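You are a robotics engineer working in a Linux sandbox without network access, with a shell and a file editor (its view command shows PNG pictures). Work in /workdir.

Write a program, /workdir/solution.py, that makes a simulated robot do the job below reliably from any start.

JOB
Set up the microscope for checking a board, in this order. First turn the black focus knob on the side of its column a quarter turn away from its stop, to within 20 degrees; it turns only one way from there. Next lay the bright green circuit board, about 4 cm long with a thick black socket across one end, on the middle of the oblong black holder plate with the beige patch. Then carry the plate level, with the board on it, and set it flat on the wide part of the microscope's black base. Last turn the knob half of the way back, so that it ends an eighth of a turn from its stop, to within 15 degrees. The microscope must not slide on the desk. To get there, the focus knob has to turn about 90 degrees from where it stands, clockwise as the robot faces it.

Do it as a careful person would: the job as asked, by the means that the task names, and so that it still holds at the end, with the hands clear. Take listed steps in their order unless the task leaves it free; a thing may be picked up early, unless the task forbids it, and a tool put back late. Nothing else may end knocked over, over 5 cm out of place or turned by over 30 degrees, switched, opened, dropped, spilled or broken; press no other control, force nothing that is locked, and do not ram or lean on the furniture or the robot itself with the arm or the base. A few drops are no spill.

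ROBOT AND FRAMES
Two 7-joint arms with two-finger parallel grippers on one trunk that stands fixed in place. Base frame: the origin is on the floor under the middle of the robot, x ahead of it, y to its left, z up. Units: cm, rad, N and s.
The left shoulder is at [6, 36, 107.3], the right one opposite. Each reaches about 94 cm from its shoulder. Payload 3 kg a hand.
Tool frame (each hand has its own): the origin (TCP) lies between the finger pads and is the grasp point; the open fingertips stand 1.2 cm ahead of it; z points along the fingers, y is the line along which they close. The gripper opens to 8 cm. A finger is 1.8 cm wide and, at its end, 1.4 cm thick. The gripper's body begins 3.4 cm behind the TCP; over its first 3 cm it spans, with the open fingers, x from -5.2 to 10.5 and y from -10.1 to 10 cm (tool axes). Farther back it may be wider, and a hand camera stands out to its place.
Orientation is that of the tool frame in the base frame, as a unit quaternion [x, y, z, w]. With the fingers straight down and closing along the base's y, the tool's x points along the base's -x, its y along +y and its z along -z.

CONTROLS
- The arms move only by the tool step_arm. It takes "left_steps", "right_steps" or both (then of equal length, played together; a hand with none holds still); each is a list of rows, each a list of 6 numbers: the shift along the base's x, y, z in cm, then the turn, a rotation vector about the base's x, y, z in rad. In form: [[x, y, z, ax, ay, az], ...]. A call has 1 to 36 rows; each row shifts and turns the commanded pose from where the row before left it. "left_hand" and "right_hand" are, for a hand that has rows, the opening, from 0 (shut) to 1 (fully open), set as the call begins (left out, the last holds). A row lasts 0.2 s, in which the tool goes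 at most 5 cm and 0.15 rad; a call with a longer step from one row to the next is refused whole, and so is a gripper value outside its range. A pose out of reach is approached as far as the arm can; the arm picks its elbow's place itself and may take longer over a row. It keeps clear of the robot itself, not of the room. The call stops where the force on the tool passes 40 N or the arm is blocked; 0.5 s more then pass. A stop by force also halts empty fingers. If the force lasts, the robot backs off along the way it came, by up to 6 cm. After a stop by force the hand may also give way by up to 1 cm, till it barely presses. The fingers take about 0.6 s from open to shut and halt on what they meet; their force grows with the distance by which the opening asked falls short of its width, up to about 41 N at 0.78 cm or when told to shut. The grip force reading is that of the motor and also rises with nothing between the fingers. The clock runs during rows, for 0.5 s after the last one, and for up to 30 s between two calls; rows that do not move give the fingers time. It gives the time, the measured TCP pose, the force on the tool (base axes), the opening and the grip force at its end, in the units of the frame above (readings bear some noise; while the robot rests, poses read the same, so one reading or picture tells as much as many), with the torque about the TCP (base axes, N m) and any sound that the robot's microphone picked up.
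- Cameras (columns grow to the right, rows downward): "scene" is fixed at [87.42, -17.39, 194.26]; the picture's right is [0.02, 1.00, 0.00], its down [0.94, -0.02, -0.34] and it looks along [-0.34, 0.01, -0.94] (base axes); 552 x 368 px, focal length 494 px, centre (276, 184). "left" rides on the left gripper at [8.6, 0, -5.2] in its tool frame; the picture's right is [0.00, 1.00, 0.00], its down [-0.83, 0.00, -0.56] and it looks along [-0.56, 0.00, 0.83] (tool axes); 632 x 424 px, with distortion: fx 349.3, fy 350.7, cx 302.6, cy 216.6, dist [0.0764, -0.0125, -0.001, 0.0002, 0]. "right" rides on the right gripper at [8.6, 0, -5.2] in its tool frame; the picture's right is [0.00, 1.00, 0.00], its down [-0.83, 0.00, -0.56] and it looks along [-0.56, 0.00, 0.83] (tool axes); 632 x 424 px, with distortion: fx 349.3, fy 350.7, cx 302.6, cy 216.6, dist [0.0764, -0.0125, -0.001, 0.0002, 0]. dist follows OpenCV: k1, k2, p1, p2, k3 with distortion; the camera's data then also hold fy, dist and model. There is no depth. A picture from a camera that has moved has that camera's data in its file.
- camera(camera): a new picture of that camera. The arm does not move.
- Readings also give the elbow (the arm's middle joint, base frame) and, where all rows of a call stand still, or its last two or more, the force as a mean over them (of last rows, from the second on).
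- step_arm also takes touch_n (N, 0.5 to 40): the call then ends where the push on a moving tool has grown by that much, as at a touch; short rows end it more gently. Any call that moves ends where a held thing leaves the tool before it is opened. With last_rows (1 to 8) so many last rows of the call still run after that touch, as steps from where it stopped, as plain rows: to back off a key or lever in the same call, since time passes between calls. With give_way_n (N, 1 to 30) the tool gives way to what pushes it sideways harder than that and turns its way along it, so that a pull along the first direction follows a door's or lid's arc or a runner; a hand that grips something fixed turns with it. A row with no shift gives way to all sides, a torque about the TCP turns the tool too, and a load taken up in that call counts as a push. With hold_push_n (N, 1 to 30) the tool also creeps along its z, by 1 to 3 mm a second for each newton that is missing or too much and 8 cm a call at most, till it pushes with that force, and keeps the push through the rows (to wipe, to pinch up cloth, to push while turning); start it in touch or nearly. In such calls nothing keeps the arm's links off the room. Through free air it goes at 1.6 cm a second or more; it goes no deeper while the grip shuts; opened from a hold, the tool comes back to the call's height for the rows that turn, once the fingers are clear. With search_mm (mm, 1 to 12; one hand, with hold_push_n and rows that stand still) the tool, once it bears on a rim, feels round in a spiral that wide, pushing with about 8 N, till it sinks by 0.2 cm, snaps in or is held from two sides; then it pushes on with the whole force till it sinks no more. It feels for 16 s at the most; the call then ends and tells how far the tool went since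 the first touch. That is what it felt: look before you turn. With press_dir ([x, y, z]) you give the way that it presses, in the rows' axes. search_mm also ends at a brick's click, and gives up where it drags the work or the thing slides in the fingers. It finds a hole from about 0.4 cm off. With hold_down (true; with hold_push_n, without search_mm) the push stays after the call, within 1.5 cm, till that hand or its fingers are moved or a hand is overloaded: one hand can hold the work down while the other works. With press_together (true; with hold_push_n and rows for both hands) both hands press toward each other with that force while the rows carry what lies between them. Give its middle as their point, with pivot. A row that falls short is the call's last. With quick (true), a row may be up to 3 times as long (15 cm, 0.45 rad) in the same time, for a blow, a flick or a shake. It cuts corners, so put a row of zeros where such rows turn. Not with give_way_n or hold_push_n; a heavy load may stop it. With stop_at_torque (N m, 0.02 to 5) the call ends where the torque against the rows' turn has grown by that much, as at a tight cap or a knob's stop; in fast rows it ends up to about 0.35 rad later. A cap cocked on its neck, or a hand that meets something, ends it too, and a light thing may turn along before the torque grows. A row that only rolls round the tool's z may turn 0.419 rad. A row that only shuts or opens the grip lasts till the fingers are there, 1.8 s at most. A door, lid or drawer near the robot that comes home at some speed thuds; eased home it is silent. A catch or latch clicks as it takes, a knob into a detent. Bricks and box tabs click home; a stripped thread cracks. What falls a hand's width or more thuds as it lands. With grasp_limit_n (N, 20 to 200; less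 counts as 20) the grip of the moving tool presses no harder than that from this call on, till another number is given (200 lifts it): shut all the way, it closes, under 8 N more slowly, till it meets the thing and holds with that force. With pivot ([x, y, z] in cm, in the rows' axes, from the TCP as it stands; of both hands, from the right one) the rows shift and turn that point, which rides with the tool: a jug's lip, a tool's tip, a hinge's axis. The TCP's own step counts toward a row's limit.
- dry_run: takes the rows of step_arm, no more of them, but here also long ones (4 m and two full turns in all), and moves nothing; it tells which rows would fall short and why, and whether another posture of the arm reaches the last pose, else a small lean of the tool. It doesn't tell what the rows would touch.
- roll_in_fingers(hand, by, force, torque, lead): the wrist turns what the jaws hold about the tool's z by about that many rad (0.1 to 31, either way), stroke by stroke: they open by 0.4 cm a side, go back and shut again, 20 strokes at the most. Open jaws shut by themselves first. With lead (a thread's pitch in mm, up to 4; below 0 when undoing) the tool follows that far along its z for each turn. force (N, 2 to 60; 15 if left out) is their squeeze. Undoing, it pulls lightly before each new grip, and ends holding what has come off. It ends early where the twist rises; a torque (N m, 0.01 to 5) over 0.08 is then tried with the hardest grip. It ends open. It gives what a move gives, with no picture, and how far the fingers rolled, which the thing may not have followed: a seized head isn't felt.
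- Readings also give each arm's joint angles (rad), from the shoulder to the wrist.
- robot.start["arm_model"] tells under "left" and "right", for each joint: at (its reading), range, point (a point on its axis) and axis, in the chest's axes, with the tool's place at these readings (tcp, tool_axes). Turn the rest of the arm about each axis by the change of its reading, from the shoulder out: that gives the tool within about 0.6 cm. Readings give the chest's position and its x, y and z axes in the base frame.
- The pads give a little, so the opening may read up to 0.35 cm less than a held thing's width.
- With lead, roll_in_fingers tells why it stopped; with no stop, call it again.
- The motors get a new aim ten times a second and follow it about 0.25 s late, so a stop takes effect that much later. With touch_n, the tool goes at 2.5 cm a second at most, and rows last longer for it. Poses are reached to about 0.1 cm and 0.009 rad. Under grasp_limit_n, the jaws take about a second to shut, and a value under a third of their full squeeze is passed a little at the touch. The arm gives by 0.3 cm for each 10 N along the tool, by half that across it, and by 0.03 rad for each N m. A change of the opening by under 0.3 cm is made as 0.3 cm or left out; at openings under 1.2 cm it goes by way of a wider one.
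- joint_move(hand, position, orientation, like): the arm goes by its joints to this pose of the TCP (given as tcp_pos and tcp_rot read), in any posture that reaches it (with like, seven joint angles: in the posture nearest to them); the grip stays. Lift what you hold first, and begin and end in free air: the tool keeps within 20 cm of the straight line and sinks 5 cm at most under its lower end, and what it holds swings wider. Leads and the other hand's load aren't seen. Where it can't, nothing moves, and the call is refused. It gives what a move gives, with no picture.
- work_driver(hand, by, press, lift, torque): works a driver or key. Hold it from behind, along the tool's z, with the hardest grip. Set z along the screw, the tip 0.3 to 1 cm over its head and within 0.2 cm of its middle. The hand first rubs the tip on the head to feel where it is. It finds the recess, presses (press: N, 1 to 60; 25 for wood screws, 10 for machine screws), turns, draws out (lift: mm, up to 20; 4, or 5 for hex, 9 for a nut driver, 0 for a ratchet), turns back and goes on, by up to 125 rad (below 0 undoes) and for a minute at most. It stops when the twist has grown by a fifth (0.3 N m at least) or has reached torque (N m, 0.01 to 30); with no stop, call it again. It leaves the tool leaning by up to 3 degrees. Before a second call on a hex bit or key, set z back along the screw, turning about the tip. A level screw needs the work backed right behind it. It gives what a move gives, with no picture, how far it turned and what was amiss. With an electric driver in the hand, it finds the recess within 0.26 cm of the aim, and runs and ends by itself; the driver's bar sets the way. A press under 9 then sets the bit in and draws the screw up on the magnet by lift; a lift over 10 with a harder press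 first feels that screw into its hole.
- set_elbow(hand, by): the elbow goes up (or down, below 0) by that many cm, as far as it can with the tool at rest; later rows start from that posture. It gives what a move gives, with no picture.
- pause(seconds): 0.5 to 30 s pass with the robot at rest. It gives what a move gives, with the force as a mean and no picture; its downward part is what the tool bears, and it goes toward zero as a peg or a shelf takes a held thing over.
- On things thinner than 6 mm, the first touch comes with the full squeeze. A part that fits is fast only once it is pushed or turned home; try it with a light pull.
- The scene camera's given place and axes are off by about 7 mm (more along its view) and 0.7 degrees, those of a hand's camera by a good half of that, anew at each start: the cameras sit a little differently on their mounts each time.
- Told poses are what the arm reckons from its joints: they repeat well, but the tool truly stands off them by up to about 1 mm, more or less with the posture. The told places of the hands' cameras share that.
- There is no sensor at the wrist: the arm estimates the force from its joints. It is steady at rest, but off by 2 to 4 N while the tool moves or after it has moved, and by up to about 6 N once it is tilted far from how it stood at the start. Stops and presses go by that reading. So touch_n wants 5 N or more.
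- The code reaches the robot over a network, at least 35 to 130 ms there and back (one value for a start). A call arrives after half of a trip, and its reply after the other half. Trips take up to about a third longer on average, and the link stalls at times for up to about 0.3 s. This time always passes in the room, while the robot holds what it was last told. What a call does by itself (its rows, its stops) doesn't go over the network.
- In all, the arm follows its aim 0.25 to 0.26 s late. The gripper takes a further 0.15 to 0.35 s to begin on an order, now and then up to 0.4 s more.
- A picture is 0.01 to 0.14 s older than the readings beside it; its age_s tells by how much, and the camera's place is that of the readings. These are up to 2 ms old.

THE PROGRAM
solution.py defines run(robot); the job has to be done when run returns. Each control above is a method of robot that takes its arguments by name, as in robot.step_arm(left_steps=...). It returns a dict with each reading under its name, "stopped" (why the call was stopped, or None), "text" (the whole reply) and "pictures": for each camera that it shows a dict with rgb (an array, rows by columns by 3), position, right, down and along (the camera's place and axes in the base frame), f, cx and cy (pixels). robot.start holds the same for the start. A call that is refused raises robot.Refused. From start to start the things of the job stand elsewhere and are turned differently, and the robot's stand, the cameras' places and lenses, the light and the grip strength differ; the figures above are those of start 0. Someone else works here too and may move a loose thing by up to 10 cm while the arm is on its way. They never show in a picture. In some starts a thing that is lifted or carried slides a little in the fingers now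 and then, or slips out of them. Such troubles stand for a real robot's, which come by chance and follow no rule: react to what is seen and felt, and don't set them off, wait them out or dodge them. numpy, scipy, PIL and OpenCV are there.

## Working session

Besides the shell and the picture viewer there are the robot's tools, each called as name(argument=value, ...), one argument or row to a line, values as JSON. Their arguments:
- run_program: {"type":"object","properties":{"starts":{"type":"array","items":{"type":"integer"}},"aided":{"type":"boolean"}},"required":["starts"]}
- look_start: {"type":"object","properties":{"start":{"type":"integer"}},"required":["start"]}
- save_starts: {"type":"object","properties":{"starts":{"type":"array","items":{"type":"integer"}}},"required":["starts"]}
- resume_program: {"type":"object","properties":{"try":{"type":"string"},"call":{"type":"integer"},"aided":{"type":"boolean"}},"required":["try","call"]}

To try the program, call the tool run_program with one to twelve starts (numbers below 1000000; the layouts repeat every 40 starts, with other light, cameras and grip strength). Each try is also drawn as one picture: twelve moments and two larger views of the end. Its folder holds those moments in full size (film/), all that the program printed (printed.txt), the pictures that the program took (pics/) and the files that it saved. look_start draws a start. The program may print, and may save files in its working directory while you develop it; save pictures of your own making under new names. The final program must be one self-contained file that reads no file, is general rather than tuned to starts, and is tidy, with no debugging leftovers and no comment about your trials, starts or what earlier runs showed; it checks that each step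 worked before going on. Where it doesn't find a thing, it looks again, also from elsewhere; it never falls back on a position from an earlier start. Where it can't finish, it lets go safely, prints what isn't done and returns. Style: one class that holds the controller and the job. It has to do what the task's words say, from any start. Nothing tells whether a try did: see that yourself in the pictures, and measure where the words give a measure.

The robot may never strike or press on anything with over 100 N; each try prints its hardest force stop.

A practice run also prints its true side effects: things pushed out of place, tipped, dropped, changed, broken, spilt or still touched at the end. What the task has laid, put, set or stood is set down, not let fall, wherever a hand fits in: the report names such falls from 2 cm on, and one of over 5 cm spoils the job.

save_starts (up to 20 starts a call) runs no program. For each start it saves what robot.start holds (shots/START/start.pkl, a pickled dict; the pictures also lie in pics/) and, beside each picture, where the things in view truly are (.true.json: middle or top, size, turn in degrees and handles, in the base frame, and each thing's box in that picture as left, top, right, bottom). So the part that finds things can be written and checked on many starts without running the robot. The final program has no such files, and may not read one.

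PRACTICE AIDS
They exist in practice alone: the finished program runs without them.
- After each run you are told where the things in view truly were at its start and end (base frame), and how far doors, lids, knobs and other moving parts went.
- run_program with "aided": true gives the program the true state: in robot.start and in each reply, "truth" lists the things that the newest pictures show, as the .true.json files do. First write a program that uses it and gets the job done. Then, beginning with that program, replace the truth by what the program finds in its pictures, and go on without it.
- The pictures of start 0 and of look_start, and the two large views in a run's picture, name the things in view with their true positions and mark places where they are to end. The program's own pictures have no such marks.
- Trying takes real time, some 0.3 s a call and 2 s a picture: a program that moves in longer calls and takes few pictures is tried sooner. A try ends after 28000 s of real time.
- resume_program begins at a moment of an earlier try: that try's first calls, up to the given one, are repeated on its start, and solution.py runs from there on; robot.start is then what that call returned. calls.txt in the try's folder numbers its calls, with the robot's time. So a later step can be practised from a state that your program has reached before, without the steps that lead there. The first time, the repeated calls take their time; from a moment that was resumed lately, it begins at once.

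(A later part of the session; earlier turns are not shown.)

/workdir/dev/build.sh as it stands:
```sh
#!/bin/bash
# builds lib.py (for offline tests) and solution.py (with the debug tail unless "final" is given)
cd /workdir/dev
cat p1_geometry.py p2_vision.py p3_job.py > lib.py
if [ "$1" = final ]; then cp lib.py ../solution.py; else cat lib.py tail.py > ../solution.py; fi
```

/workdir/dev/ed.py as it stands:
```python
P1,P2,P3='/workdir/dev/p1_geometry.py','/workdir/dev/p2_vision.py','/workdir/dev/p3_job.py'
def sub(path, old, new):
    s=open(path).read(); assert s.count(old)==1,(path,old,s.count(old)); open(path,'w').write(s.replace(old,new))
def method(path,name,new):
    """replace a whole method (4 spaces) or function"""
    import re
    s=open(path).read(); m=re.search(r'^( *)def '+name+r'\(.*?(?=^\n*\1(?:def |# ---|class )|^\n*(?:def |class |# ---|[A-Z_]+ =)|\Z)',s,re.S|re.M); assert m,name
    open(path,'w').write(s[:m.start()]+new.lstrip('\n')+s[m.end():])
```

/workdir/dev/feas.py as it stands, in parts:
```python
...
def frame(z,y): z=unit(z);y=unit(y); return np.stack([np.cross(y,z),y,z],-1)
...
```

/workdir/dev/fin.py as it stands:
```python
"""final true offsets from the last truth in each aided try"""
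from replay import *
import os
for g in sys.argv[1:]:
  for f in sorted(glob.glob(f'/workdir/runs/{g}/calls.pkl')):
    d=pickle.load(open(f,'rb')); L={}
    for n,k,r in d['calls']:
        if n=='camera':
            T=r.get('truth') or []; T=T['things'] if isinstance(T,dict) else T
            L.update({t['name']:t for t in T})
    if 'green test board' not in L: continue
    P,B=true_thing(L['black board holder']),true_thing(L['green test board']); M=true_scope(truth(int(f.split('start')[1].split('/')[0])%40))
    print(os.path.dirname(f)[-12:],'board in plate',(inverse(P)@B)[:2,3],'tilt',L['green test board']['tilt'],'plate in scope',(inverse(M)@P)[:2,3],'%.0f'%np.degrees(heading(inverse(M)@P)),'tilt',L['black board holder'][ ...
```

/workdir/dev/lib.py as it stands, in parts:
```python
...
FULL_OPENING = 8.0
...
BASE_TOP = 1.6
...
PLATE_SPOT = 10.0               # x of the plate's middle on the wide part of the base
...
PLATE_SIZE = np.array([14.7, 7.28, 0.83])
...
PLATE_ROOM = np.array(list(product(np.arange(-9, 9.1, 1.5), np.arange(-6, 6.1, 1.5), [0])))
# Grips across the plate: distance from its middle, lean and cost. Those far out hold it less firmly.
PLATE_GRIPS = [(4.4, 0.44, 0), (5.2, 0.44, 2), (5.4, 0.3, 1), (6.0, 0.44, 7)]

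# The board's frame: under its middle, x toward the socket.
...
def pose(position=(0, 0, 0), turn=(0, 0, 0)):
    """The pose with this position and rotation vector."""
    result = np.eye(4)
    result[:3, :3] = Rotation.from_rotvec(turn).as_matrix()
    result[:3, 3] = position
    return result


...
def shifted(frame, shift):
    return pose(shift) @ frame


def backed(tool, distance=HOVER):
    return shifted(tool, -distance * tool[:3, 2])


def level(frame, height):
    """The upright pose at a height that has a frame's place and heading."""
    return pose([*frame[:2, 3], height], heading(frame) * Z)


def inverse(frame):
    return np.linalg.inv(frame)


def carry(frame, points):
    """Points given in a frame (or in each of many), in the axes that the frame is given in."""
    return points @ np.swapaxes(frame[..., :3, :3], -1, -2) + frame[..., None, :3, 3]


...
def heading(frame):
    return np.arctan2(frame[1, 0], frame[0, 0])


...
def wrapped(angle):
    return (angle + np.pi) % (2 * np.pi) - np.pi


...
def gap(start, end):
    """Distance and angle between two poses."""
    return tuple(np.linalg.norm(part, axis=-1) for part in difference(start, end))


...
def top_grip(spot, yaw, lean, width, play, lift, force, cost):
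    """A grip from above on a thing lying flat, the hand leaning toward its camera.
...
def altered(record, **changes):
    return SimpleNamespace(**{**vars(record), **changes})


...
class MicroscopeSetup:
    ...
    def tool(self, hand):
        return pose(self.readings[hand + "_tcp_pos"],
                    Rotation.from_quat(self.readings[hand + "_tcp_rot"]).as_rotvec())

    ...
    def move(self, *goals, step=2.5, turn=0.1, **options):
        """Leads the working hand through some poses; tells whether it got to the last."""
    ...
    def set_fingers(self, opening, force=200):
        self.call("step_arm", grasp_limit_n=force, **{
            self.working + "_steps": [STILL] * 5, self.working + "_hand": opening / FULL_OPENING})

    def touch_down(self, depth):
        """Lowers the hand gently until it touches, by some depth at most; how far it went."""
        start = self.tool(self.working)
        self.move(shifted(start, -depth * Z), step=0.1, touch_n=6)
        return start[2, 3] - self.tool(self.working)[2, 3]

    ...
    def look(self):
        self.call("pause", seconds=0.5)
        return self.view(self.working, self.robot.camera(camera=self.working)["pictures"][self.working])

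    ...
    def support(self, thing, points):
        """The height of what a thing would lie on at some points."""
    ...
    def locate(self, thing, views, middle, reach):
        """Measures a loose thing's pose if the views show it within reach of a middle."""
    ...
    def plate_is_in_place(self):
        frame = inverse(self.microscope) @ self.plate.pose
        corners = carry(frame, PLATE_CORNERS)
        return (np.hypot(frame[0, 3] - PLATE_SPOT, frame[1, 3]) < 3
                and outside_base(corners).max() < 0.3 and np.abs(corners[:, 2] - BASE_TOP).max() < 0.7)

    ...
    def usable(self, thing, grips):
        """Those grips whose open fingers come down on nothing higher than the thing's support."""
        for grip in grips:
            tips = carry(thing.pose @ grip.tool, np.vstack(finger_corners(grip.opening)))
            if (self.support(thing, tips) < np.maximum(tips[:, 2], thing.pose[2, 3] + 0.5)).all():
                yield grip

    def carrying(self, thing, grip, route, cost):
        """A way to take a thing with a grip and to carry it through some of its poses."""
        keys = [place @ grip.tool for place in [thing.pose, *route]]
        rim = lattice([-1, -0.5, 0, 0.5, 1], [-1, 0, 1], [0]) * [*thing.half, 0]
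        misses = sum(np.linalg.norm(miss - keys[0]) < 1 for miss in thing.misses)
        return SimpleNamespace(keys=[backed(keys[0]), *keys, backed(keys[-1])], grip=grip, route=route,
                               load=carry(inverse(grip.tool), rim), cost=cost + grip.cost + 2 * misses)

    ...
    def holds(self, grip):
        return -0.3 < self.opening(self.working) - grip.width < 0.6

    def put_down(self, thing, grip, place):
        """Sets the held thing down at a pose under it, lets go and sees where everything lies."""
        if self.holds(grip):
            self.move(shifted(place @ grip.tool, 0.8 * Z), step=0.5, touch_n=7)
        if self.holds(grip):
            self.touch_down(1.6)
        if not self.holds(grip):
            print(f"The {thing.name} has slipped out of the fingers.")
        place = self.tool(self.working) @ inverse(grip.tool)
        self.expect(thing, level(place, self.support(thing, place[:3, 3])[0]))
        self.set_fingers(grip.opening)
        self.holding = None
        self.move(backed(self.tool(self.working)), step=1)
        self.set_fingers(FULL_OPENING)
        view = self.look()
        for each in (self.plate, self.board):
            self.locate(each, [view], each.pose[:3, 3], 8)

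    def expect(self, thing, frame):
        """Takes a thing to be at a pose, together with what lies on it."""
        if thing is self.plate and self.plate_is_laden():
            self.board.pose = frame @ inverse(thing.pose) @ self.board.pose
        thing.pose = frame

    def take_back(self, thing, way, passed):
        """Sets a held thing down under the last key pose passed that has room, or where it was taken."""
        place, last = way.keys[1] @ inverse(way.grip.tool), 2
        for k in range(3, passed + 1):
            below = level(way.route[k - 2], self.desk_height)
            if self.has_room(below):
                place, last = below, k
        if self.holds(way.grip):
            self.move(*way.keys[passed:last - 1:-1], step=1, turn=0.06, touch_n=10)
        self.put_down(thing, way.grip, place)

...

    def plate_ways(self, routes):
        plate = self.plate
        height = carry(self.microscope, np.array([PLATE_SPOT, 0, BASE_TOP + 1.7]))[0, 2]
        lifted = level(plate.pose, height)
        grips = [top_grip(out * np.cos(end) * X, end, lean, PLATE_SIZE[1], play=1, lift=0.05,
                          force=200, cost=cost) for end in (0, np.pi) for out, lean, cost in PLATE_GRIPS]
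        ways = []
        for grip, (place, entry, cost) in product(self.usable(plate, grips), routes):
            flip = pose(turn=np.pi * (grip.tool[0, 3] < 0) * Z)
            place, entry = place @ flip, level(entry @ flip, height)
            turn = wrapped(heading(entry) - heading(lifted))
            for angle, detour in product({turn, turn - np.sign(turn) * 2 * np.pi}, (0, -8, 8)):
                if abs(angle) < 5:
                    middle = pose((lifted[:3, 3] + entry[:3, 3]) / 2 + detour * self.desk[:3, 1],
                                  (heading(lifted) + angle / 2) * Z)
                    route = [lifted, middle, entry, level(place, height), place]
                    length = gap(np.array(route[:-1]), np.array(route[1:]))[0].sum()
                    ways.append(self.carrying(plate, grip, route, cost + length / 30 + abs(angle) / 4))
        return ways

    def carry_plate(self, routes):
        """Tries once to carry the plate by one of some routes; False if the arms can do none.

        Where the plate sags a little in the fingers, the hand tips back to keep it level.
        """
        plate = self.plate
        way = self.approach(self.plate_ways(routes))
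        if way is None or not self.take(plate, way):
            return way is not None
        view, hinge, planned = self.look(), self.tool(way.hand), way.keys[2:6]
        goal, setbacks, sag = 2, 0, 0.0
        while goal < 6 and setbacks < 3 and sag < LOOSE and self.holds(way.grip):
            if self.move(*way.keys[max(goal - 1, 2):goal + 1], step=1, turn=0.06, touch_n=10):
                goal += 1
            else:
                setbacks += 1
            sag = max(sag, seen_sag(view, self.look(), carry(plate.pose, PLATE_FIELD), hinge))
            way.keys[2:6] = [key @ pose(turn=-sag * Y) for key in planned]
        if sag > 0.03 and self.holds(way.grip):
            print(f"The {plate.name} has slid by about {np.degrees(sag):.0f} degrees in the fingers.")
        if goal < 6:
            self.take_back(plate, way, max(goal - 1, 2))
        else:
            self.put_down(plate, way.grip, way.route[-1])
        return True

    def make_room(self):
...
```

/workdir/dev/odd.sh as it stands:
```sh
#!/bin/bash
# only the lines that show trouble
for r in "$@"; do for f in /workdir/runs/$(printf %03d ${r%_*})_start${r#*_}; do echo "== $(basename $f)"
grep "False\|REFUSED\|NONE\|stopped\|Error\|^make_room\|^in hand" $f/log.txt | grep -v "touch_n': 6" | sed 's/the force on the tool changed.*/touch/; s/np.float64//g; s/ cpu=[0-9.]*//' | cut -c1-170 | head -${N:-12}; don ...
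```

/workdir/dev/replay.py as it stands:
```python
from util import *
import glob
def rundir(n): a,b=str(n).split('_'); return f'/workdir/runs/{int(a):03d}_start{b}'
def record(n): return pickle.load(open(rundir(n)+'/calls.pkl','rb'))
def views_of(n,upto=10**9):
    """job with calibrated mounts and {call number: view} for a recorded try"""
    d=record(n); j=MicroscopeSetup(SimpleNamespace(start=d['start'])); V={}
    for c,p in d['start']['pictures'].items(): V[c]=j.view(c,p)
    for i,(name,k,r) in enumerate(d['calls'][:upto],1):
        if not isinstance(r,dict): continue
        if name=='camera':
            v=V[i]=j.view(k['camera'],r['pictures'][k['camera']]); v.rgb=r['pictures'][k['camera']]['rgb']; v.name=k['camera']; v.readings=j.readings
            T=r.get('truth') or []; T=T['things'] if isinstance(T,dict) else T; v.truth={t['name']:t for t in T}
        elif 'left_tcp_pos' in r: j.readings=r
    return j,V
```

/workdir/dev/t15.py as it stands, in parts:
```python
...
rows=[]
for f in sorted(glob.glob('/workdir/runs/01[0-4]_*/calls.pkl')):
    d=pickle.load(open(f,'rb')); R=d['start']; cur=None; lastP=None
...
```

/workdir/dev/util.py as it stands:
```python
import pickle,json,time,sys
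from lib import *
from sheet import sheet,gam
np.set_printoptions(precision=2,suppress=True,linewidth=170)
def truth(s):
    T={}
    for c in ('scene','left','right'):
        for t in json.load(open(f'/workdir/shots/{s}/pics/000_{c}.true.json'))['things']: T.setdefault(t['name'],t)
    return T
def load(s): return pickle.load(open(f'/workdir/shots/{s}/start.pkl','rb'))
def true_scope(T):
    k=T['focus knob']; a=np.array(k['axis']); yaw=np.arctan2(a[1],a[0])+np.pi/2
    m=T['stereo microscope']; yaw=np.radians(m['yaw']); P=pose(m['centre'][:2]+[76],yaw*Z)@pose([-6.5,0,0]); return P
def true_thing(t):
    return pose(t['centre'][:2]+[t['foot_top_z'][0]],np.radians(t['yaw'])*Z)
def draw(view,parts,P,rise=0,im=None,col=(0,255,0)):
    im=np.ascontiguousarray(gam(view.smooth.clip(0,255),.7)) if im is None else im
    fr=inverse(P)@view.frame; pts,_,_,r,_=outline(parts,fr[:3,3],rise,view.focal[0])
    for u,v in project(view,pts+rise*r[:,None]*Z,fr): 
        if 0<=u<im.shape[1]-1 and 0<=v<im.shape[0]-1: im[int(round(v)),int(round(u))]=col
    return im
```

```bash
cd /workdir/dev && (OMP_NUM_THREADS=1 timeout 570 python t4.py "range(0,20)" > a.txt & OMP_NUM_THREADS=1 timeout 570 python t4.py "range(20,40)" > b.txt; wait); cat a.txt b.txt | sed 's/ K\/[^|]*|/ /; s/| K\/[^|]* \([0-9]*s\)$/\1/'
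```

```text
0  B l c6.2 h2.6 l14 m0.86 g4.5 | P r c12.5 h0.6 l9 m0.42 x5.2 e9,9 s2.1 11s
1  B l c1.4 h13.5 l16 m1.05 g0.0 | P l c8.3 h1.3 l9 m0.41 x4.4 e9,-9 s-2.1 5s
2  B r c2.7 h4.0 l15 m0.50 g0.0 | P r c7.0 h1.3 l10 m0.51 x4.4 e9,-9 s-2.1 5s
3  B l c1.3 h11.9 l15 m0.78 g0.0 | P l c6.6 h1.3 l7 m0.62 x4.4 e9,-9 s-2.1 4s
4  B l c3.2 h12.5 l11 m0.27 g1.5 | P l c9.9 h1.3 l6 m0.18 x4.4 e9,-9 s-2.1 8s
5  B l c2.7 h11.8 l16 m0.84 g0.0 | P l c11.2 h0.6 l7 m0.55 x5.2 e9,9 s2.1 5s
6  B r c2.3 h4.0 l8 m0.66 g0.0 | P l c7.2 h1.3 l6 m0.71 x4.4 e9,-9 s-2.1 12s
7  B l c1.6 h4.0 l8 m0.36 g0.0 | P l c12.9 h0.6 l4 m0.26 x5.2 e18,17 s2.1 8s
8  B l c1.5 h6.1 l10 m0.32 g0.0 | P l c11.5 h0.6 l6 m0.39 x5.2 e9,9 s2.1 7s
9  B l c1.4 h8.6 l16 m0.91 g0.0 | P r c22.1 h0.7 l5 m0.20 x6.0 e9,8 s1.5 5s
10  B l c1.9 h4.8 l15 m0.62 g0.0 | P l c6.9 h1.3 l7 m0.55 x4.4 e9,-9 s-2.1 5s
11  B r c1.3 h7.2 l9 m0.70 g0.0 | P l c12.5 h0.6 l6 m0.74 x5.2 e9,9 s2.1 10s
12  B l c1.7 h5.6 l9 m0.56 g0.0 | P l c7.0 h1.3 l7 m0.53 x4.4 e9,-9 s-2.1 5s
13  B l c1.6 h7.3 l16 m0.59 g0.0 | P r c10.9 h1.3 l10 m0.43 x4.4 e18,-17 s-2.1 6s
14  B l c1.3 h2.3 l16 m0.84 g0.0 | P l c7.5 h1.3 l9 m0.47 x4.4 e9,-9 s-2.1 5s
15  B l c2.6 h1.4 l16 m0.80 g0.0 | P l c6.3 h1.3 l8 m0.78 x4.4 e9,-9 s-2.1 6s
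16  B l c1.0 h6.1 l16 m0.51 g0.0 | P l c7.1 h1.3 l6 m0.62 x4.4 e10,-22 s-2.1 5s
17  B l c1.7 h5.6 l10 m0.65 g0.0 | P l c6.2 h1.3 l6 m0.73 x4.4 e9,-9 s-2.1 5s
18  B l c1.4 h6.0 l16 m0.94 g0.0 | P l c8.0 h1.3 l8 m0.48 x4.4 e9,-9 s-2.1 6s
19  B l c0.9 h5.5 l16 m0.91 g0.0 | P l c8.0 h1.3 l12 m0.46 x4.4 e9,-9 s-2.1 5s
20  B l c3.6 h5.3 l7 m0.24 g1.5 | P l c7.7 h1.3 l8 m0.34 x4.4 e9,-9 s-2.1 8s
21  B r c1.2 h11.0 l11 m0.47 g0.0 | P r c7.1 h1.3 l9 m0.43 x4.4 e9,-9 s-2.1 8s
22  B l c2.2 h19.5 l16 m0.95 g0.0 | P r c11.6 h1.3 l10 m0.42 x4.4 e9,-9 s-2.1 7s
23  B r c0.9 h12.4 l16 m0.94 g0.0 | P r c9.3 h1.3 l10 m0.49 x4.4 e18,-17 s-2.1 6s
24  B l c0.9 h5.8 l12 m0.88 g0.0 | P l c6.5 h1.3 l8 m0.49 x4.4 e9,-9 s-2.1 6s
25  B l c0.9 h10.7 l16 m0.79 g0.0 | P l c6.9 h1.3 l7 m0.58 x4.4 e18,-17 s-2.1 6s
26  B l c1.6 h19.6 l12 m0.38 g0.0 | P l c11.8 h0.6 l7 m0.58 x5.2 e9,9 s2.1 7s
27  B l c1.1 h5.9 l16 m0.62 g0.0 | P l c6.9 h1.3 l6 m0.83 x4.4 e9,-9 s-2.1 8s
28  B l c1.0 h4.3 l16 m0.67 g0.0 | P l c7.0 h1.3 l6 m0.50 x4.4 e10,-22 s-2.1 8s
29  B r c1.0 h4.3 l14 m0.77 g0.0 | P r c8.0 h1.3 l10 m0.56 x4.4 e9,-9 s-2.1 4s
30  B l c1.0 h6.8 l12 m0.79 g0.0 | P l c7.0 h1.3 l9 m0.51 x4.4 e9,-9 s-2.1 5s
31  B l c2.2 h6.5 l8 m0.24 g0.0 | P l c7.1 h1.3 l7 m0.56 x4.4 e9,-9 s-2.1 7s
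32  B l c1.0 h11.0 l16 m0.76 g0.0 | P l c7.5 h1.3 l10 m0.44 x4.4 e9,-9 s-2.1 6s
33  B l c1.4 h6.0 l16 m0.88 g0.0 | P l c7.8 h1.3 l9 m0.52 x4.4 e9,-9 s-2.1 7s
34  B l c2.4 h9.7 l9 m0.25 g0.0 | P l c7.5 h1.3 l7 m0.29 x4.4 e9,-9 s-2.1 9s
35  B l c0.9 h5.2 l16 m0.93 g0.0 | P l c6.8 h1.3 l6 m0.60 x4.4 e9,-9 s-2.1 5s
36  B l c1.4 h9.1 l16 m0.78 g0.0 | P l c9.4 h1.3 l7 m0.51 x4.4 e18,-17 s-2.1 4s
37  B l c0.9 h14.4 l16 m0.88 g0.0 | P l c7.9 h1.3 l7 m0.68 x4.4 e9,-9 s-2.1 6s
38  B l c1.3 h6.1 l15 m0.67 g0.0 | P l c7.1 h1.3 l7 m0.88 x4.4 e9,-9 s-2.1 7s
39  B l c1.7 h2.1 l16 m0.82 g0.0 | P l c6.8 h1.3 l7 m0.68 x4.4 e9,-9 s-2.1 6s
```

```bash
cd /workdir/dev && cat > e5.py <<'EOF'
from ed import *
sub(P1,'''# Grips across the plate: distance from its middle, lean and cost. Those far out hold it less firmly.
PLATE_GRIPS = [(4.4, 0.44, 0), (5.2, 0.44, 2), (5.4, 0.3, 1), (6.0, 0.44, 7)]
''','''FIRM_GRIP = 3.6                 # x of a grip that bears the plate's weight well
END_GRIP = 6.2                  # x of a weaker one that gets the plate under the microscope's head
''')
method(P3,'put_down','''
    def lower(self, grip, place):
        """Sets the held thing down at a pose under it; tells whether it is still held."""
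        if self.holds(grip):
            self.move(shifted(place @ grip.tool, 0.8 * Z), step=0.5, touch_n=7)
        if self.holds(grip):
            self.touch_down(1.6)
        return self.holds(grip)

    def put_down(self, thing, grip, place):
        """Sets the held thing down, lets go and sees where everything lies."""
        if not self.lower(grip, place):
            print(f"The {thing.name} has slipped out of the fingers.")
        place = self.tool(self.working) @ inverse(grip.tool)
        self.expect(thing, level(place, self.support(thing, place[:3, 3])[0]))
        self.set_fingers(grip.opening)
        self.holding = None
        self.move(backed(self.tool(self.working)), step=1)
        self.set_fingers(FULL_OPENING)
        view = self.look()
        for each in (self.plate, self.board):
            self.locate(each, [view], each.pose[:3, 3], 8)
''')
sub(P3,'"""Sets a held thing down under the last key pose passed that has room, or where it was taken."""','"""Sets a held thing down at the last key pose passed that has room, or where it was taken."""')
method(P3,'plate_ways','''
    def plate_ways(self, routes):
        """Ways to carry the plate; with a firm grip they end short by what juts out behind it."""
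        plate = self.plate
        height = carry(self.microscope, np.array([PLATE_SPOT, 0, BASE_TOP + 1.7]))[0, 2]
        lifted = level(plate.pose, height)
        kinds = [(FIRM_GRIP, 0.3, 0), (FIRM_GRIP, 0.44, 0), (END_GRIP, 0.44, 8)]
        grips = [altered(top_grip(out * np.cos(end) * X, end, lean, PLATE_SIZE[1], play=1, lift=0.05,
                                  force=200, cost=cost), spare=(END_GRIP - out) * np.cos(end) * X)
                 for end, (out, lean, cost) in product((0, np.pi), kinds)]
        ways = []
        for grip, (place, entry, cost) in product(self.usable(plate, grips), routes):
            held = pose(turn=np.pi * (grip.tool[0, 3] < 0) * Z) @ pose(grip.spare)
            place, entry = place @ held, level(entry @ held, height)
            turn = wrapped(heading(entry) - heading(lifted))
            for angle, detour in product({turn, turn - np.sign(turn) * 2 * np.pi}, (0, -8, 8)):
                if abs(angle) < 5:
                    middle = pose((lifted[:3, 3] + entry[:3, 3]) / 2 + detour * self.desk[:3, 1],
                                  (heading(lifted) + angle / 2) * Z)
                    route = [lifted, middle, entry, level(place, height), place]
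                    length = gap(np.array(route[:-1]), np.array(route[1:]))[0].sum()
                    ways.append(self.carrying(plate, grip, route, cost + length / 30 + abs(angle) / 4))
        return ways
''')
sub(P3,'''            self.put_down(plate, way.grip, way.route[-1])
        return True
''','''            self.set_plate(way.grip, way.route[-1])
        return True

    def set_plate(self, grip, place):
        """Sets the plate down, grips it anew at its end and lifts it over the last bit of its way."""
        if grip.spare.any() and self.lower(grip, place):
            first = shifted(self.tool(self.working), 0.1 * Z)
            second = shifted(first, place[:3, :3] @ grip.spare)
            self.set_fingers(grip.opening)
            if self.move(first, second, step=0.5, touch_n=8):
                self.set_fingers(0, grip.force)
                self.move(shifted(second, 0.5 * Z))
                grip = altered(grip, tool=shifted(grip.tool, grip.spare))
                place = place @ pose(-grip.spare)
        self.put_down(self.plate, grip, place)
''')
sub(P3,"PLATE_SPOT, frame[1, 3]) < 3\n","PLATE_SPOT, frame[1, 3]) < 2.7\n")
EOF
python e5.py && ./build.sh && cp final_015.py ../solution.py && awk 'length>104 {print FILENAME": "FNR": "length}' lib.py; (OMP_NUM_THREADS=1 timeout 570 python t4.py "range(0,20)" > a.txt & OMP_NUM_THREADS=1 timeout 570 python t4.py "range(20,40)" > b.txt; wait); cat a.txt b.txt | sed 's/ K\/[^|]*|/ /; s/| K\/[^|]* \([0-9]*s\)$/\1/; s/B [^|]*|//'
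```

```text
0   P r c8.1 h1.6 l10 m0.24 x3.6 e23,5 s4.7 5s
1   P l c5.1 h2.3 l6 m0.46 x3.6 e9,-11 s-4.1 5s
2   P r c4.0 h1.7 l10 m0.52 x3.6 e9,-10 s-3.4 4s
3   P l c3.6 h1.7 l7 m0.62 x3.6 e9,-10 s-3.4 4s
4   P l c7.3 h2.3 l6 m0.16 x3.6 e9,-11 s-4.1 7s
5   P l c6.0 h1.6 l7 m0.60 x3.6 e10,25 s4.7 4s
6   P l c4.2 h1.7 l7 m0.71 x3.6 e9,-10 s-3.4 10s
7   P l c8.6 h1.6 l4 m0.23 x3.6 e18,20 s4.7 8s
8   P l c6.4 h1.6 l11 m0.51 x3.6 e9,12 s4.7 6s
9   P r c14.6 h0.9 l5 m0.19 x3.6 e8,11 s4.0 4s
10   P l c3.8 h1.7 l7 m0.57 x3.6 e9,-10 s-3.4 5s
11   P l c7.5 h1.6 l6 m0.74 x3.6 e9,12 s4.7 9s
12   P l c4.1 h1.7 l7 m0.53 x3.6 e9,-10 s-3.4 4s
13   P r c7.7 h2.3 l10 m0.38 x3.6 e9,-11 s-4.1 6s
14   P l c4.4 h1.7 l9 m0.48 x3.6 e9,-10 s-3.4 5s
15   P l c3.3 h1.7 l8 m0.80 x3.6 e9,-10 s-3.4 6s
16   P l c4.0 h1.7 l6 m0.63 x3.6 e10,-23 s-3.4 5s
17   P l c3.2 h1.7 l7 m0.74 x3.6 e9,-10 s-3.4 5s
18   P l c4.8 h1.7 l7 m0.53 x3.6 e9,-10 s-3.4 7s
19   P l c4.5 h2.3 l12 m0.50 x3.6 e9,-11 s-4.1 5s
20   P l c4.9 h1.7 l9 m0.30 x3.6 e9,-10 s-3.4 7s
21   P r c4.2 h1.7 l10 m0.41 x3.6 e9,-10 s-3.4 7s
22   P r c7.4 h1.7 l10 m0.50 x3.6 e9,-10 s-3.4 6s
23   P r c6.2 h2.3 l11 m0.40 x3.6 e9,-11 s-4.1 5s
24   P l c3.4 h1.7 l7 m0.53 x3.6 e9,-10 s-3.4 5s
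25   P l c3.9 h1.7 l7 m0.65 x3.6 e9,-10 s-3.4 5s
26   P l c6.8 h1.6 l7 m0.63 x3.6 e4,19 s4.7 6s
27   P l c3.9 h1.7 l7 m0.83 x3.6 e9,-10 s-3.4 6s
28   P l c3.9 h1.7 l6 m0.51 x3.6 e10,-23 s-3.4 7s
29   P r c4.9 h2.3 l10 m0.52 x3.6 e9,-11 s-4.1 3s
30   P l c4.0 h1.7 l8 m0.49 x3.6 e9,-10 s-3.4 4s
31   P l c4.1 h1.7 l7 m0.55 x3.6 e9,-10 s-3.4 7s
32   P l c4.3 h1.7 l10 m0.45 x3.6 e9,-10 s-3.4 5s
33   P l c4.7 h1.7 l11 m0.44 x3.6 e9,-10 s-3.4 7s
34   P l c4.5 h1.7 l7 m0.29 x3.6 e9,-10 s-3.4 10s
35   P l c3.7 h1.7 l7 m0.61 x3.6 e9,-10 s-3.4 5s
36   P l c6.3 h2.0 l8 m0.56 x3.6 e10,-24 s-4.0 4s
37   P l c4.7 h1.7 l7 m0.70 x3.6 e9,-10 s-3.4 6s
38   P l c4.1 h1.7 l7 m0.88 x3.6 e9,-10 s-3.4 8s
39   P l c3.8 h1.7 l6 m0.70 x3.6 e18,-18 s-3.4 5s
```

```bash
cd /workdir/dev && ./build.sh && grep -c "def set_plate" ../solution.py
```

```text
1
```

run_program(
  starts=[49,40,45,47,66,44,53,62],
  aided=true,
)

```text
start 49: the program ran to its end; ended at 267 s after 156 calls; force stops 0; side effects: none; picture: runs/021_start49/film.png
truly, at the start (base frame, cm): focus knob middle [65.0, -24.1, 96.0], turned to -0.0 degrees (shut 0.0, open 300.0); green test board middle [73.3, 40.0, 76.3], turned 67.0 degrees; board holder top [68.2, 17.0, 76.8], turned 101.0 degrees; black board holder middle [68.6, 17.1, 76.5], turned 101.0 degrees; stereo microscope middle [72.3, -21.7, 92.6], turned -15.0 degrees; microscope light key middle [66.0, -20.1, 109.4], slid to -0.0 (shut 0.0, open 0.2); microscope head middle [74.1, -21.7, 97.2], slid to -0.0 (shut 0.0, open 5.0)
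truly, at the end (base frame, cm): focus knob middle [65.0, -24.1, 96.7], turned to 43.1 degrees (shut 0.0, open 300.0); green test board middle [75.9, -21.2, 78.8], turned 180.0 degrees; board holder top [76.3, -21.2, 78.4], turned -90.0 degrees; black board holder middle [75.9, -21.2, 78.1], turned -90.0 degrees; stereo microscope middle [72.3, -21.7, 92.6], turned -15.0 degrees; microscope light key middle [66.0, -20.1, 109.4], slid to -0.0 (shut 0.0, open 0.2)
truly, parts that move: focus knob turns from 0 (shut) to 300 (open) degrees: -0 at the start, -0 to 88.8 on the way, 43.1 at the end; microscope light key slides from 0 (shut) to 2 (open) mm: -0 at the start, -0 to -0 on the way, -0 at the end; microscope head slides from 0 (shut) to 50 (open) mm: -0 at the start, -0 to 14.8 on the way, 7.2 at the end; heating plate knob turns from 0 (shut) to 90 (open) degrees: 0 at the start, 0 to 0 on the way, 0 at the end; alcohol pump dish slides from 0 (shut) to 6 (open) mm: -0 at the start, -0 to -0 on the way, -0 at the end; fourth organiser lid turns from 0 (shut) to 120 (open) degrees: -0 at the start, -0 to -0 on the way, -0 at the end; third organiser lid turns from 0 (shut) to 120 (open) degrees: -0 at the start, -0 to -0 on the way, -0 at the end; fifth organiser lid turns from 0 (shut) to 120 (open) degrees: -0 at the start, -0 to -0 on the way, -0 at the end
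The microscope is set up.

start 40: the program ran to its end; ended at 375 s after 233 calls; force stops 0; side effects: none; picture: runs/021_start40/film.png
truly, at the start (base frame, cm): focus knob middle [68.6, -49.6, 96.0], turned to -0.0 degrees (shut 0.0, open 300.0); green test board middle [76.5, 21.2, 76.3], turned 62.0 degrees; board holder top [55.8, -6.4, 76.8], turned 77.0 degrees; black board holder middle [56.2, -6.5, 76.5], turned 77.0 degrees; stereo microscope middle [64.8, -42.9, 92.6], turned 87.0 degrees; microscope light key middle [64.5, -49.4, 109.4], slid to -0.0 (shut 0.0, open 0.2); microscope head middle [64.3, -41.1, 97.2], slid to -0.0 (shut 0.0, open 5.0)
truly, at the end (base frame, cm): focus knob middle [68.6, -49.6, 96.8], turned to 44.7 degrees (shut 0.0, open 300.0); green test board middle [63.1, -39.1, 78.8], turned -92.0 degrees; board holder top [63.1, -38.8, 78.4], turned -2.0 degrees; black board holder middle [63.1, -39.2, 78.1], turned -2.0 degrees; stereo microscope middle [64.8, -42.9, 92.6], turned 87.0 degrees; microscope light key middle [64.5, -49.4, 109.4], slid to -0.0 (shut 0.0, open 0.2); microscope head middle [64.3, -41.1, 97.9], slid to 0.74 (shut 0.0, open 5.0)
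truly, parts that move: focus knob turns from 0 (shut) to 300 (open) degrees: -0 at the start, -0 to 90.1 on the way, 44.7 at the end; microscope light key slides from 0 (shut) to 2 (open) mm: -0 at the start, -0 to -0 on the way, -0 at the end; microscope head slides from 0 (shut) to 50 (open) mm: -0 at the start, -0 to 15 on the way, 7.4 at the end; alcohol pump dish slides from 0 (shut) to 6 (open) mm: -0 at the start, -0 to -0 on the way, -0 at the end; heating plate knob turns from 0 (shut) to 90 (open) degrees: 0 at the start, 0 to 0 on the way, 0 at the end; fifth organiser lid turns from 0 (shut) to 120 (open) degrees: -0 at the start, -0 to -0 on the way, -0 at the end; fourth organiser lid turns from 0 (shut) to 120 (open) degrees: -0 at the start, -0 to -0 on the way, -0 at the end; third organiser lid turns from 0 (shut) to 120 (open) degrees: -0 at the start, -0 to -0 on the way, -0 at the end
The circuit board has slipped out of the fingers.
The holder plate has slid by about 2 degrees in the fingers.
The microscope is set up.

start 45: the program ran to its end; ended at 218 s after 127 calls; force stops 0; side effects: none; picture: runs/021_start45/film.png
truly, at the start (base frame, cm): focus knob middle [59.7, -24.6, 96.0], turned to -0.0 degrees (shut 0.0, open 300.0); green test board middle [59.7, 46.3, 76.3], turned -48.0 degrees; board holder top [69.4, 12.3, 76.8], turned -52.0 degrees; black board holder middle [69.1, 12.1, 76.5], turned -52.0 degrees; stereo microscope middle [66.1, -20.4, 92.6], turned 1.0 degrees; microscope light key middle [59.6, -20.5, 109.4], slid to -0.0 (shut 0.0, open 0.2); microscope head middle [67.8, -19.8, 97.2], slid to -0.0 (shut 0.0, open 5.0)
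truly, at the end (base frame, cm): focus knob middle [59.7, -24.6, 96.7], turned to 43.8 degrees (shut 0.0, open 300.0); green test board middle [69.6, -18.3, 78.8], turned -89.0 degrees; board holder top [69.9, -18.3, 78.4], turned -89.0 degrees; black board holder middle [69.5, -18.3, 78.1], turned -89.0 degrees; stereo microscope middle [66.1, -20.4, 92.6], turned 1.0 degrees; microscope light key middle [59.6, -20.5, 109.4], slid to -0.0 (shut 0.0, open 0.2)
truly, parts that move: focus knob turns from 0 (shut) to 300 (open) degrees: -0 at the start, -0 to 89.5 on the way, 43.8 at the end; microscope light key slides from 0 (shut) to 2 (open) mm: -0 at the start, -0 to -0 on the way, -0 at the end; microscope head slides from 0 (shut) to 50 (open) mm: -0 at the start, -0 to 14.9 on the way, 7.3 at the end; alcohol pump dish slides from 0 (shut) to 6 (open) mm: -0 at the start, -0 to -0 on the way, -0 at the end; fifth organiser lid turns from 0 (shut) to 120 (open) degrees: -0 at the start, -0 to -0 on the way, -0 at the end; fourth organiser lid turns from 0 (shut) to 120 (open) degrees: -0 at the start, -0 to -0 on the way, -0 at the end; third organiser lid turns from 0 (shut) to 120 (open) degrees: -0 at the start, -0 to -0 on the way, -0 at the end; first organiser lid turns from 0 (shut) to 120 (open) degrees: -0 at the start, -0 to -0 on the way, -0 at the end
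The microscope is set up.

start 47: the program ran to its end; ended at 285 s after 167 calls; force stops 0; side effects: none; picture: runs/021_start47/film.png
truly, at the start (base frame, cm): focus knob middle [54.1, 31.8, 96.0], turned to -0.0 degrees (shut 0.0, open 300.0); green test board middle [26.5, 73.5, 76.3], turned -57.0 degrees; board holder top [37.4, 61.6, 76.8], turned 78.0 degrees; black board holder middle [37.8, 61.5, 76.5], turned 78.0 degrees; stereo microscope middle [52.9, 39.4, 92.6], turned 67.0 degrees; microscope light key middle [50.4, 33.4, 109.4], slid to -0.0 (shut 0.0, open 0.2); microscope head middle [53.1, 41.2, 97.2], slid to -0.0 (shut 0.0, open 5.0)
truly, at the end (base frame, cm): focus knob middle [54.1, 31.8, 96.7], turned to 44.0 degrees (shut 0.0, open 300.0); green test board middle [51.8, 42.9, 78.8], turned 141.0 degrees; board holder top [51.7, 42.7, 78.4], turned 143.0 degrees; black board holder middle [51.9, 43.0, 78.1], turned 143.0 degrees; stereo microscope middle [52.9, 39.4, 92.6], turned 67.0 degrees; microscope light key middle [50.4, 33.4, 109.4], slid to -0.0 (shut 0.0, open 0.2); microscope head middle [53.1, 41.2, 97.9], slid to 0.73 (shut 0.0, open 5.0)
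truly, parts that move: focus knob turns from 0 (shut) to 300 (open) degrees: -0 at the start, -0 to 89.6 on the way, 44 at the end; microscope light key slides from 0 (shut) to 2 (open) mm: -0 at the start, -0 to -0 on the way, -0 at the end; microscope head slides from 0 (shut) to 50 (open) mm: -0 at the start, -0 to 14.9 on the way, 7.3 at the end; alcohol pump dish slides from 0 (shut) to 6 (open) mm: -0 at the start, -0 to -0 on the way, -0 at the end; first organiser lid turns from 0 (shut) to 120 (open) degrees: -0 at the start, -0 to -0 on the way, -0 at the end
The microscope is set up.

start 66: the program ran to its end; ended at 287 s after 169 calls; force stops 0; side effects: none; picture: runs/021_start66/film.png
truly, at the start (base frame, cm): focus knob middle [47.1, -30.4, 96.0], turned to -0.0 degrees (shut 0.0, open 300.0); green test board middle [49.7, 41.3, 76.3], turned -176.0 degrees; board holder top [50.6, 8.9, 76.8], turned 148.0 degrees; black board holder middle [50.8, 9.2, 76.5], turned 148.0 degrees; stereo microscope middle [54.3, -27.7, 92.6], turned -12.0 degrees; microscope light key middle [47.9, -26.4, 109.4], slid to -0.0 (shut 0.0, open 0.2); microscope head middle [56.1, -27.5, 97.2], slid to -0.0 (shut 0.0, open 5.0)
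truly, at the end (base frame, cm): focus knob middle [47.1, -30.4, 96.7], turned to 43.2 degrees (shut 0.0, open 300.0); green test board middle [58.2, -26.2, 78.8], turned -101.0 degrees; board holder top [58.4, -26.3, 78.4], turned -102.0 degrees; black board holder middle [58.1, -26.2, 78.1], turned -102.0 degrees; stereo microscope middle [54.3, -27.7, 92.6], turned -12.0 degrees; microscope light key middle [47.9, -26.4, 109.4], slid to -0.0 (shut 0.0, open 0.2); microscope head middle [56.1, -27.5, 97.9], slid to 0.72 (shut 0.0, open 5.0)
truly, parts that move: focus knob turns from 0 (shut) to 300 (open) degrees: -0 at the start, -0 to 89 on the way, 43.2 at the end; microscope light key slides from 0 (shut) to 2 (open) mm: -0 at the start, -0 to -0 on the way, -0 at the end; microscope head slides from 0 (shut) to 50 (open) mm: -0 at the start, -0 to 14.8 on the way, 7.2 at the end; heating plate knob turns from 0 (shut) to 90 (open) degrees: 0 at the start, 0 to 0 on the way, 0 at the end; alcohol pump dish slides from 0 (shut) to 6 (open) mm: -0 at the start, -0 to -0 on the way, -0 at the end; fifth organiser lid turns from 0 (shut) to 120 (open) degrees: -0 at the start, -0 to -0 on the way, -0 at the end; fourth organiser lid turns from 0 (shut) to 120 (open) degrees: -0 at the start, -0 to -0 on the way, -0 at the end; third organiser lid turns from 0 (shut) to 120 (open) degrees: -0 at the start, -0 to -0 on the way, -0 at the end
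The circuit board has slipped out of the fingers.
The circuit board has slipped out of the fingers.
The microscope is set up.

start 44: the program ran to its end; ended at 222 s after 130 calls; force stops 0; side effects: none; picture: runs/021_start44/film.png
truly, at the start (base frame, cm): focus knob middle [57.1, 42.3, 96.0], turned to -0.0 degrees (shut 0.0, open 300.0); green test board middle [16.6, 64.5, 76.3], turned 74.0 degrees; board holder top [30.3, 57.3, 76.8], turned 161.0 degrees; black board holder middle [30.5, 57.6, 76.5], turned 161.0 degrees; stereo microscope middle [54.7, 35.0, 92.6], turned -140.0 degrees; microscope light key middle [59.7, 39.2, 109.4], slid to -0.0 (shut 0.0, open 0.2); microscope head middle [53.8, 33.5, 97.2], slid to -0.0 (shut 0.0, open 5.0)
truly, at the end (base frame, cm): focus knob middle [57.1, 42.3, 96.7], turned to 43.5 degrees (shut 0.0, open 300.0); green test board middle [51.9, 33.4, 78.8], turned -140.0 degrees; board holder top [52.1, 33.5, 78.4], turned -50.0 degrees; black board holder middle [51.8, 33.2, 78.1], turned -50.0 degrees; stereo microscope middle [54.7, 35.0, 92.6], turned -140.0 degrees; microscope light key middle [59.7, 39.2, 109.4], slid to -0.0 (shut 0.0, open 0.2); microscope head middle [53.8, 33.5, 97.9], slid to 0.73 (shut 0.0, open 5.0)
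truly, parts that move: focus knob turns from 0 (shut) to 300 (open) degrees: -0 at the start, -0 to 89.6 on the way, 43.5 at the end; microscope light key slides from 0 (shut) to 2 (open) mm: -0 at the start, -0 to -0 on the way, -0 at the end; microscope head slides from 0 (shut) to 50 (open) mm: -0 at the start, -0 to 14.9 on the way, 7.3 at the end; alcohol pump dish slides from 0 (shut) to 6 (open) mm: -0 at the start, -0 to -0 on the way, -0 at the end; first organiser lid turns from 0 (shut) to 120 (open) degrees: -0 at the start, -0 to -0 on the way, -0 at the end
The holder plate has slid by about 4 degrees in the fingers.
The microscope is set up.

start 53: the program ran to its end; ended at 308 s after 178 calls; force stops 0; side effects: none; picture: runs/021_start53/film.png
truly, at the start (base frame, cm): focus knob middle [94.3, -8.1, 96.0], turned to -0.0 degrees (shut 0.0, open 300.0); green test board middle [47.3, 9.5, 76.3], turned 70.0 degrees; board holder top [62.6, 16.8, 76.8], turned -58.0 degrees; black board holder middle [62.3, 16.6, 76.5], turned -58.0 degrees; stereo microscope middle [92.6, -15.6, 92.6], turned -135.0 degrees
truly, at the end (base frame, cm): focus knob middle [94.3, -8.1, 96.7], turned to 43.5 degrees (shut 0.0, open 300.0); green test board middle [89.4, -17.2, 78.8], turned 45.0 degrees; board holder top [89.2, -17.5, 78.4], turned 135.0 degrees; black board holder middle [89.4, -17.2, 78.1], turned 135.0 degrees; stereo microscope middle [92.6, -15.6, 92.6], turned -135.0 degrees
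truly, parts that move: focus knob turns from 0 (shut) to 300 (open) degrees: -0 at the start, -0 to 90.2 on the way, 43.5 at the end; microscope head slides from 0 (shut) to 50 (open) mm: -0 at the start, -0 to 15 on the way, 7.3 at the end; microscope light key slides from 0 (shut) to 2 (open) mm: -0 at the start, -0 to -0 on the way, -0 at the end; alcohol pump dish slides from 0 (shut) to 6 (open) mm: -0 at the start, -0 to -0 on the way, -0 at the end; fifth organiser lid turns from 0 (shut) to 120 (open) degrees: -0 at the start, -0 to -0 on the way, -0 at the end; fourth organiser lid turns from 0 (shut) to 120 (open) degrees: -0 at the start, -0 to -0 on the way, -0 at the end; third organiser lid turns from 0 (shut) to 120 (open) degrees: -0 at the start, -0 to -0 on the way, -0 at the end; second organiser lid turns from 0 (shut) to 120 (open) degrees: -0 at the start, -0 to -0 on the way, -0 at the end
The holder plate has slid by about 3 degrees in the fingers.
The microscope is set up.

start 62: the program ran to its end; ended at 243 s after 138 calls; force stops 0; side effects: none; picture: runs/021_start62/film.png
truly, at the start (base frame, cm): focus knob middle [73.1, -18.8, 96.5], turned to -0.0 degrees (shut 0.0, open 300.0); green test board middle [65.3, 24.3, 76.3], turned 174.0 degrees; board holder top [69.9, 10.6, 76.8], turned -33.0 degrees; black board holder middle [69.7, 10.2, 76.5], turned -33.0 degrees; stereo microscope middle [74.9, -26.2, 92.9], turned -109.0 degrees; microscope light key middle [76.8, -20.5, 109.9], slid to -0.0 (shut 0.0, open 0.2); microscope head middle [74.8, -28.1, 97.4], slid to -0.0 (shut 0.0, open 5.0)
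truly, at the end (base frame, cm): focus knob middle [73.1, -18.8, 97.2], turned to 44.0 degrees (shut 0.0, open 300.0); green test board middle [73.3, -28.7, 79.0], turned 161.0 degrees; board holder top [73.6, -28.5, 78.6], turned -19.0 degrees; black board holder middle [73.5, -28.8, 78.3], turned -19.0 degrees; stereo microscope middle [74.9, -26.2, 92.9], turned -109.0 degrees
truly, parts that move: focus knob turns from 0 (shut) to 300 (open) degrees: -0 at the start, -0 to 89.3 on the way, 44 at the end; microscope light key slides from 0 (shut) to 2 (open) mm: -0 at the start, -0 to -0 on the way, -0 at the end; microscope head slides from 0 (shut) to 50 (open) mm: -0 at the start, -0 to 14.9 on the way, 7.3 at the end; alcohol pump dish slides from 0 (shut) to 6 (open) mm: -0 at the start, -0 to -0 on the way, -0 at the end; first organiser lid turns from 0 (shut) to 120 (open) degrees: -0 at the start, -0 to -0 on the way, -0 at the end; second organiser lid turns from 0 (shut) to 120 (open) degrees: -0 at the start, -0 to -0 on the way, -0 at the end; third organiser lid turns from 0 (shut) to 120 (open) degrees: -0 at the start, -0 to -0 on the way, -0 at the end
The microscope is set up.
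```

```bash
cd /workdir/dev && N=8 ./odd.sh 21_{49,40,45,47,66,44,53,62} | cut -c1-125; python fin.py '021_*'; sed -i "s#runs/01\[0-4\]_\*#runs/02[1-9]_*#" t15.py && python t15.py
```

```text
== 021_start49
take [60] t=105 circuit board False width 4.9
== 021_start40
take [85] t=143 circuit board False width 2.59
take [101] t=163 circuit board False width 2.59
  [119] stopped step_arm {} stopped in row 21 (left hand): the held thing left the tool; the commanded pose is now the measur
take_back [124] t=198 False circuit board 2
in hand sag 2.0
in hand sag 2.0
in hand sag 2.0
== 021_start45
== 021_start47
take [75] t=128 holder plate False width 8.0
make_room [75] t=128 True
== 021_start66
  [58] stopped step_arm {} stopped in row 17 (left hand): the held thing left the tool; the commanded pose is now the measure
take_back [63] t=110 False circuit board 2
  [76] stopped step_arm {} stopped in row 8 (left hand): the held thing left the tool; the commanded pose is now the measured
take_back [81] t=139 False circuit board 2
== 021_start44
in hand sag 3.6
== 021_start53
in hand sag 2.8
in hand sag 3.3
in hand sag 3.3
== 021_start62
/021_start40 board in plate [-0.   0.1] tilt 1 plate in scope [10.11  1.89] -89 tilt 0
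/021_start44 board in plate [-0.09  0.21] tilt 1 plate in scope [ 9.88 -0.49] 90 tilt 0
/021_start45 board in plate [0.  0.1] tilt 1 plate in scope [9.94 2.04] -90 tilt 0
/021_start47 board in plate [0.02 0.14] tilt 1 plate in scope [9.42 2.33] 76 tilt 0
/021_start49 board in plate [0. 0.] tilt 1 plate in scope [9.85 1.41] -75 tilt 0
/021_start53 board in plate [0. 0.] tilt 1 plate in scope [ 9.89 -1.13] -90 tilt 0
/021_start62 board in plate [-0.22  0.03] tilt 2 plate in scope [ 9.41 -0.48] 90 tilt 2
/021_start66 board in plate [-0.02  0.1 ] tilt 1 plate in scope [9.91 2.26] -90 tilt 0
/021_start47 l lean 0.44 corner 0.03 x   3.6 skew  0.2 F 44 w 7.16 0@4 1@8 0@12 0@21
/021_start40 r lean 0.44 corner 0.06 x  -3.7 skew  0.0 F 44 w 7.17 0@4 2@10 0@15 0@22
/021_start45 l lean 0.43 corner 0.09 x  -3.7 skew -0.4 F 41 w 7.16 1@4 1@10 1@16 1@21
/021_start62 r lean 0.44 corner 0.10 x  -3.8 skew  0.3 F 38 w 7.18 0@4 1@13 1@22 1@27
/021_start49 r lean 0.45 corner 0.13 x  -3.7 skew  0.1 F 45 w 7.17 0@4 1@12 0@19 0@24
/021_start53 r lean 0.44 corner 0.14 x   3.6 skew -0.2 F 38 w 7.18 0@4 4@12 1@19 1@24
/021_start44 l lean 0.45 corner 0.15 x  -3.7 skew -0.5 F 45 w 7.16 1@4 1@11 1@17 4@25
/021_start66 l lean 0.43 corner 0.15 x  -3.7 skew  0.9 F 42 w 7.17 1@4 1@10 1@17 1@22
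```

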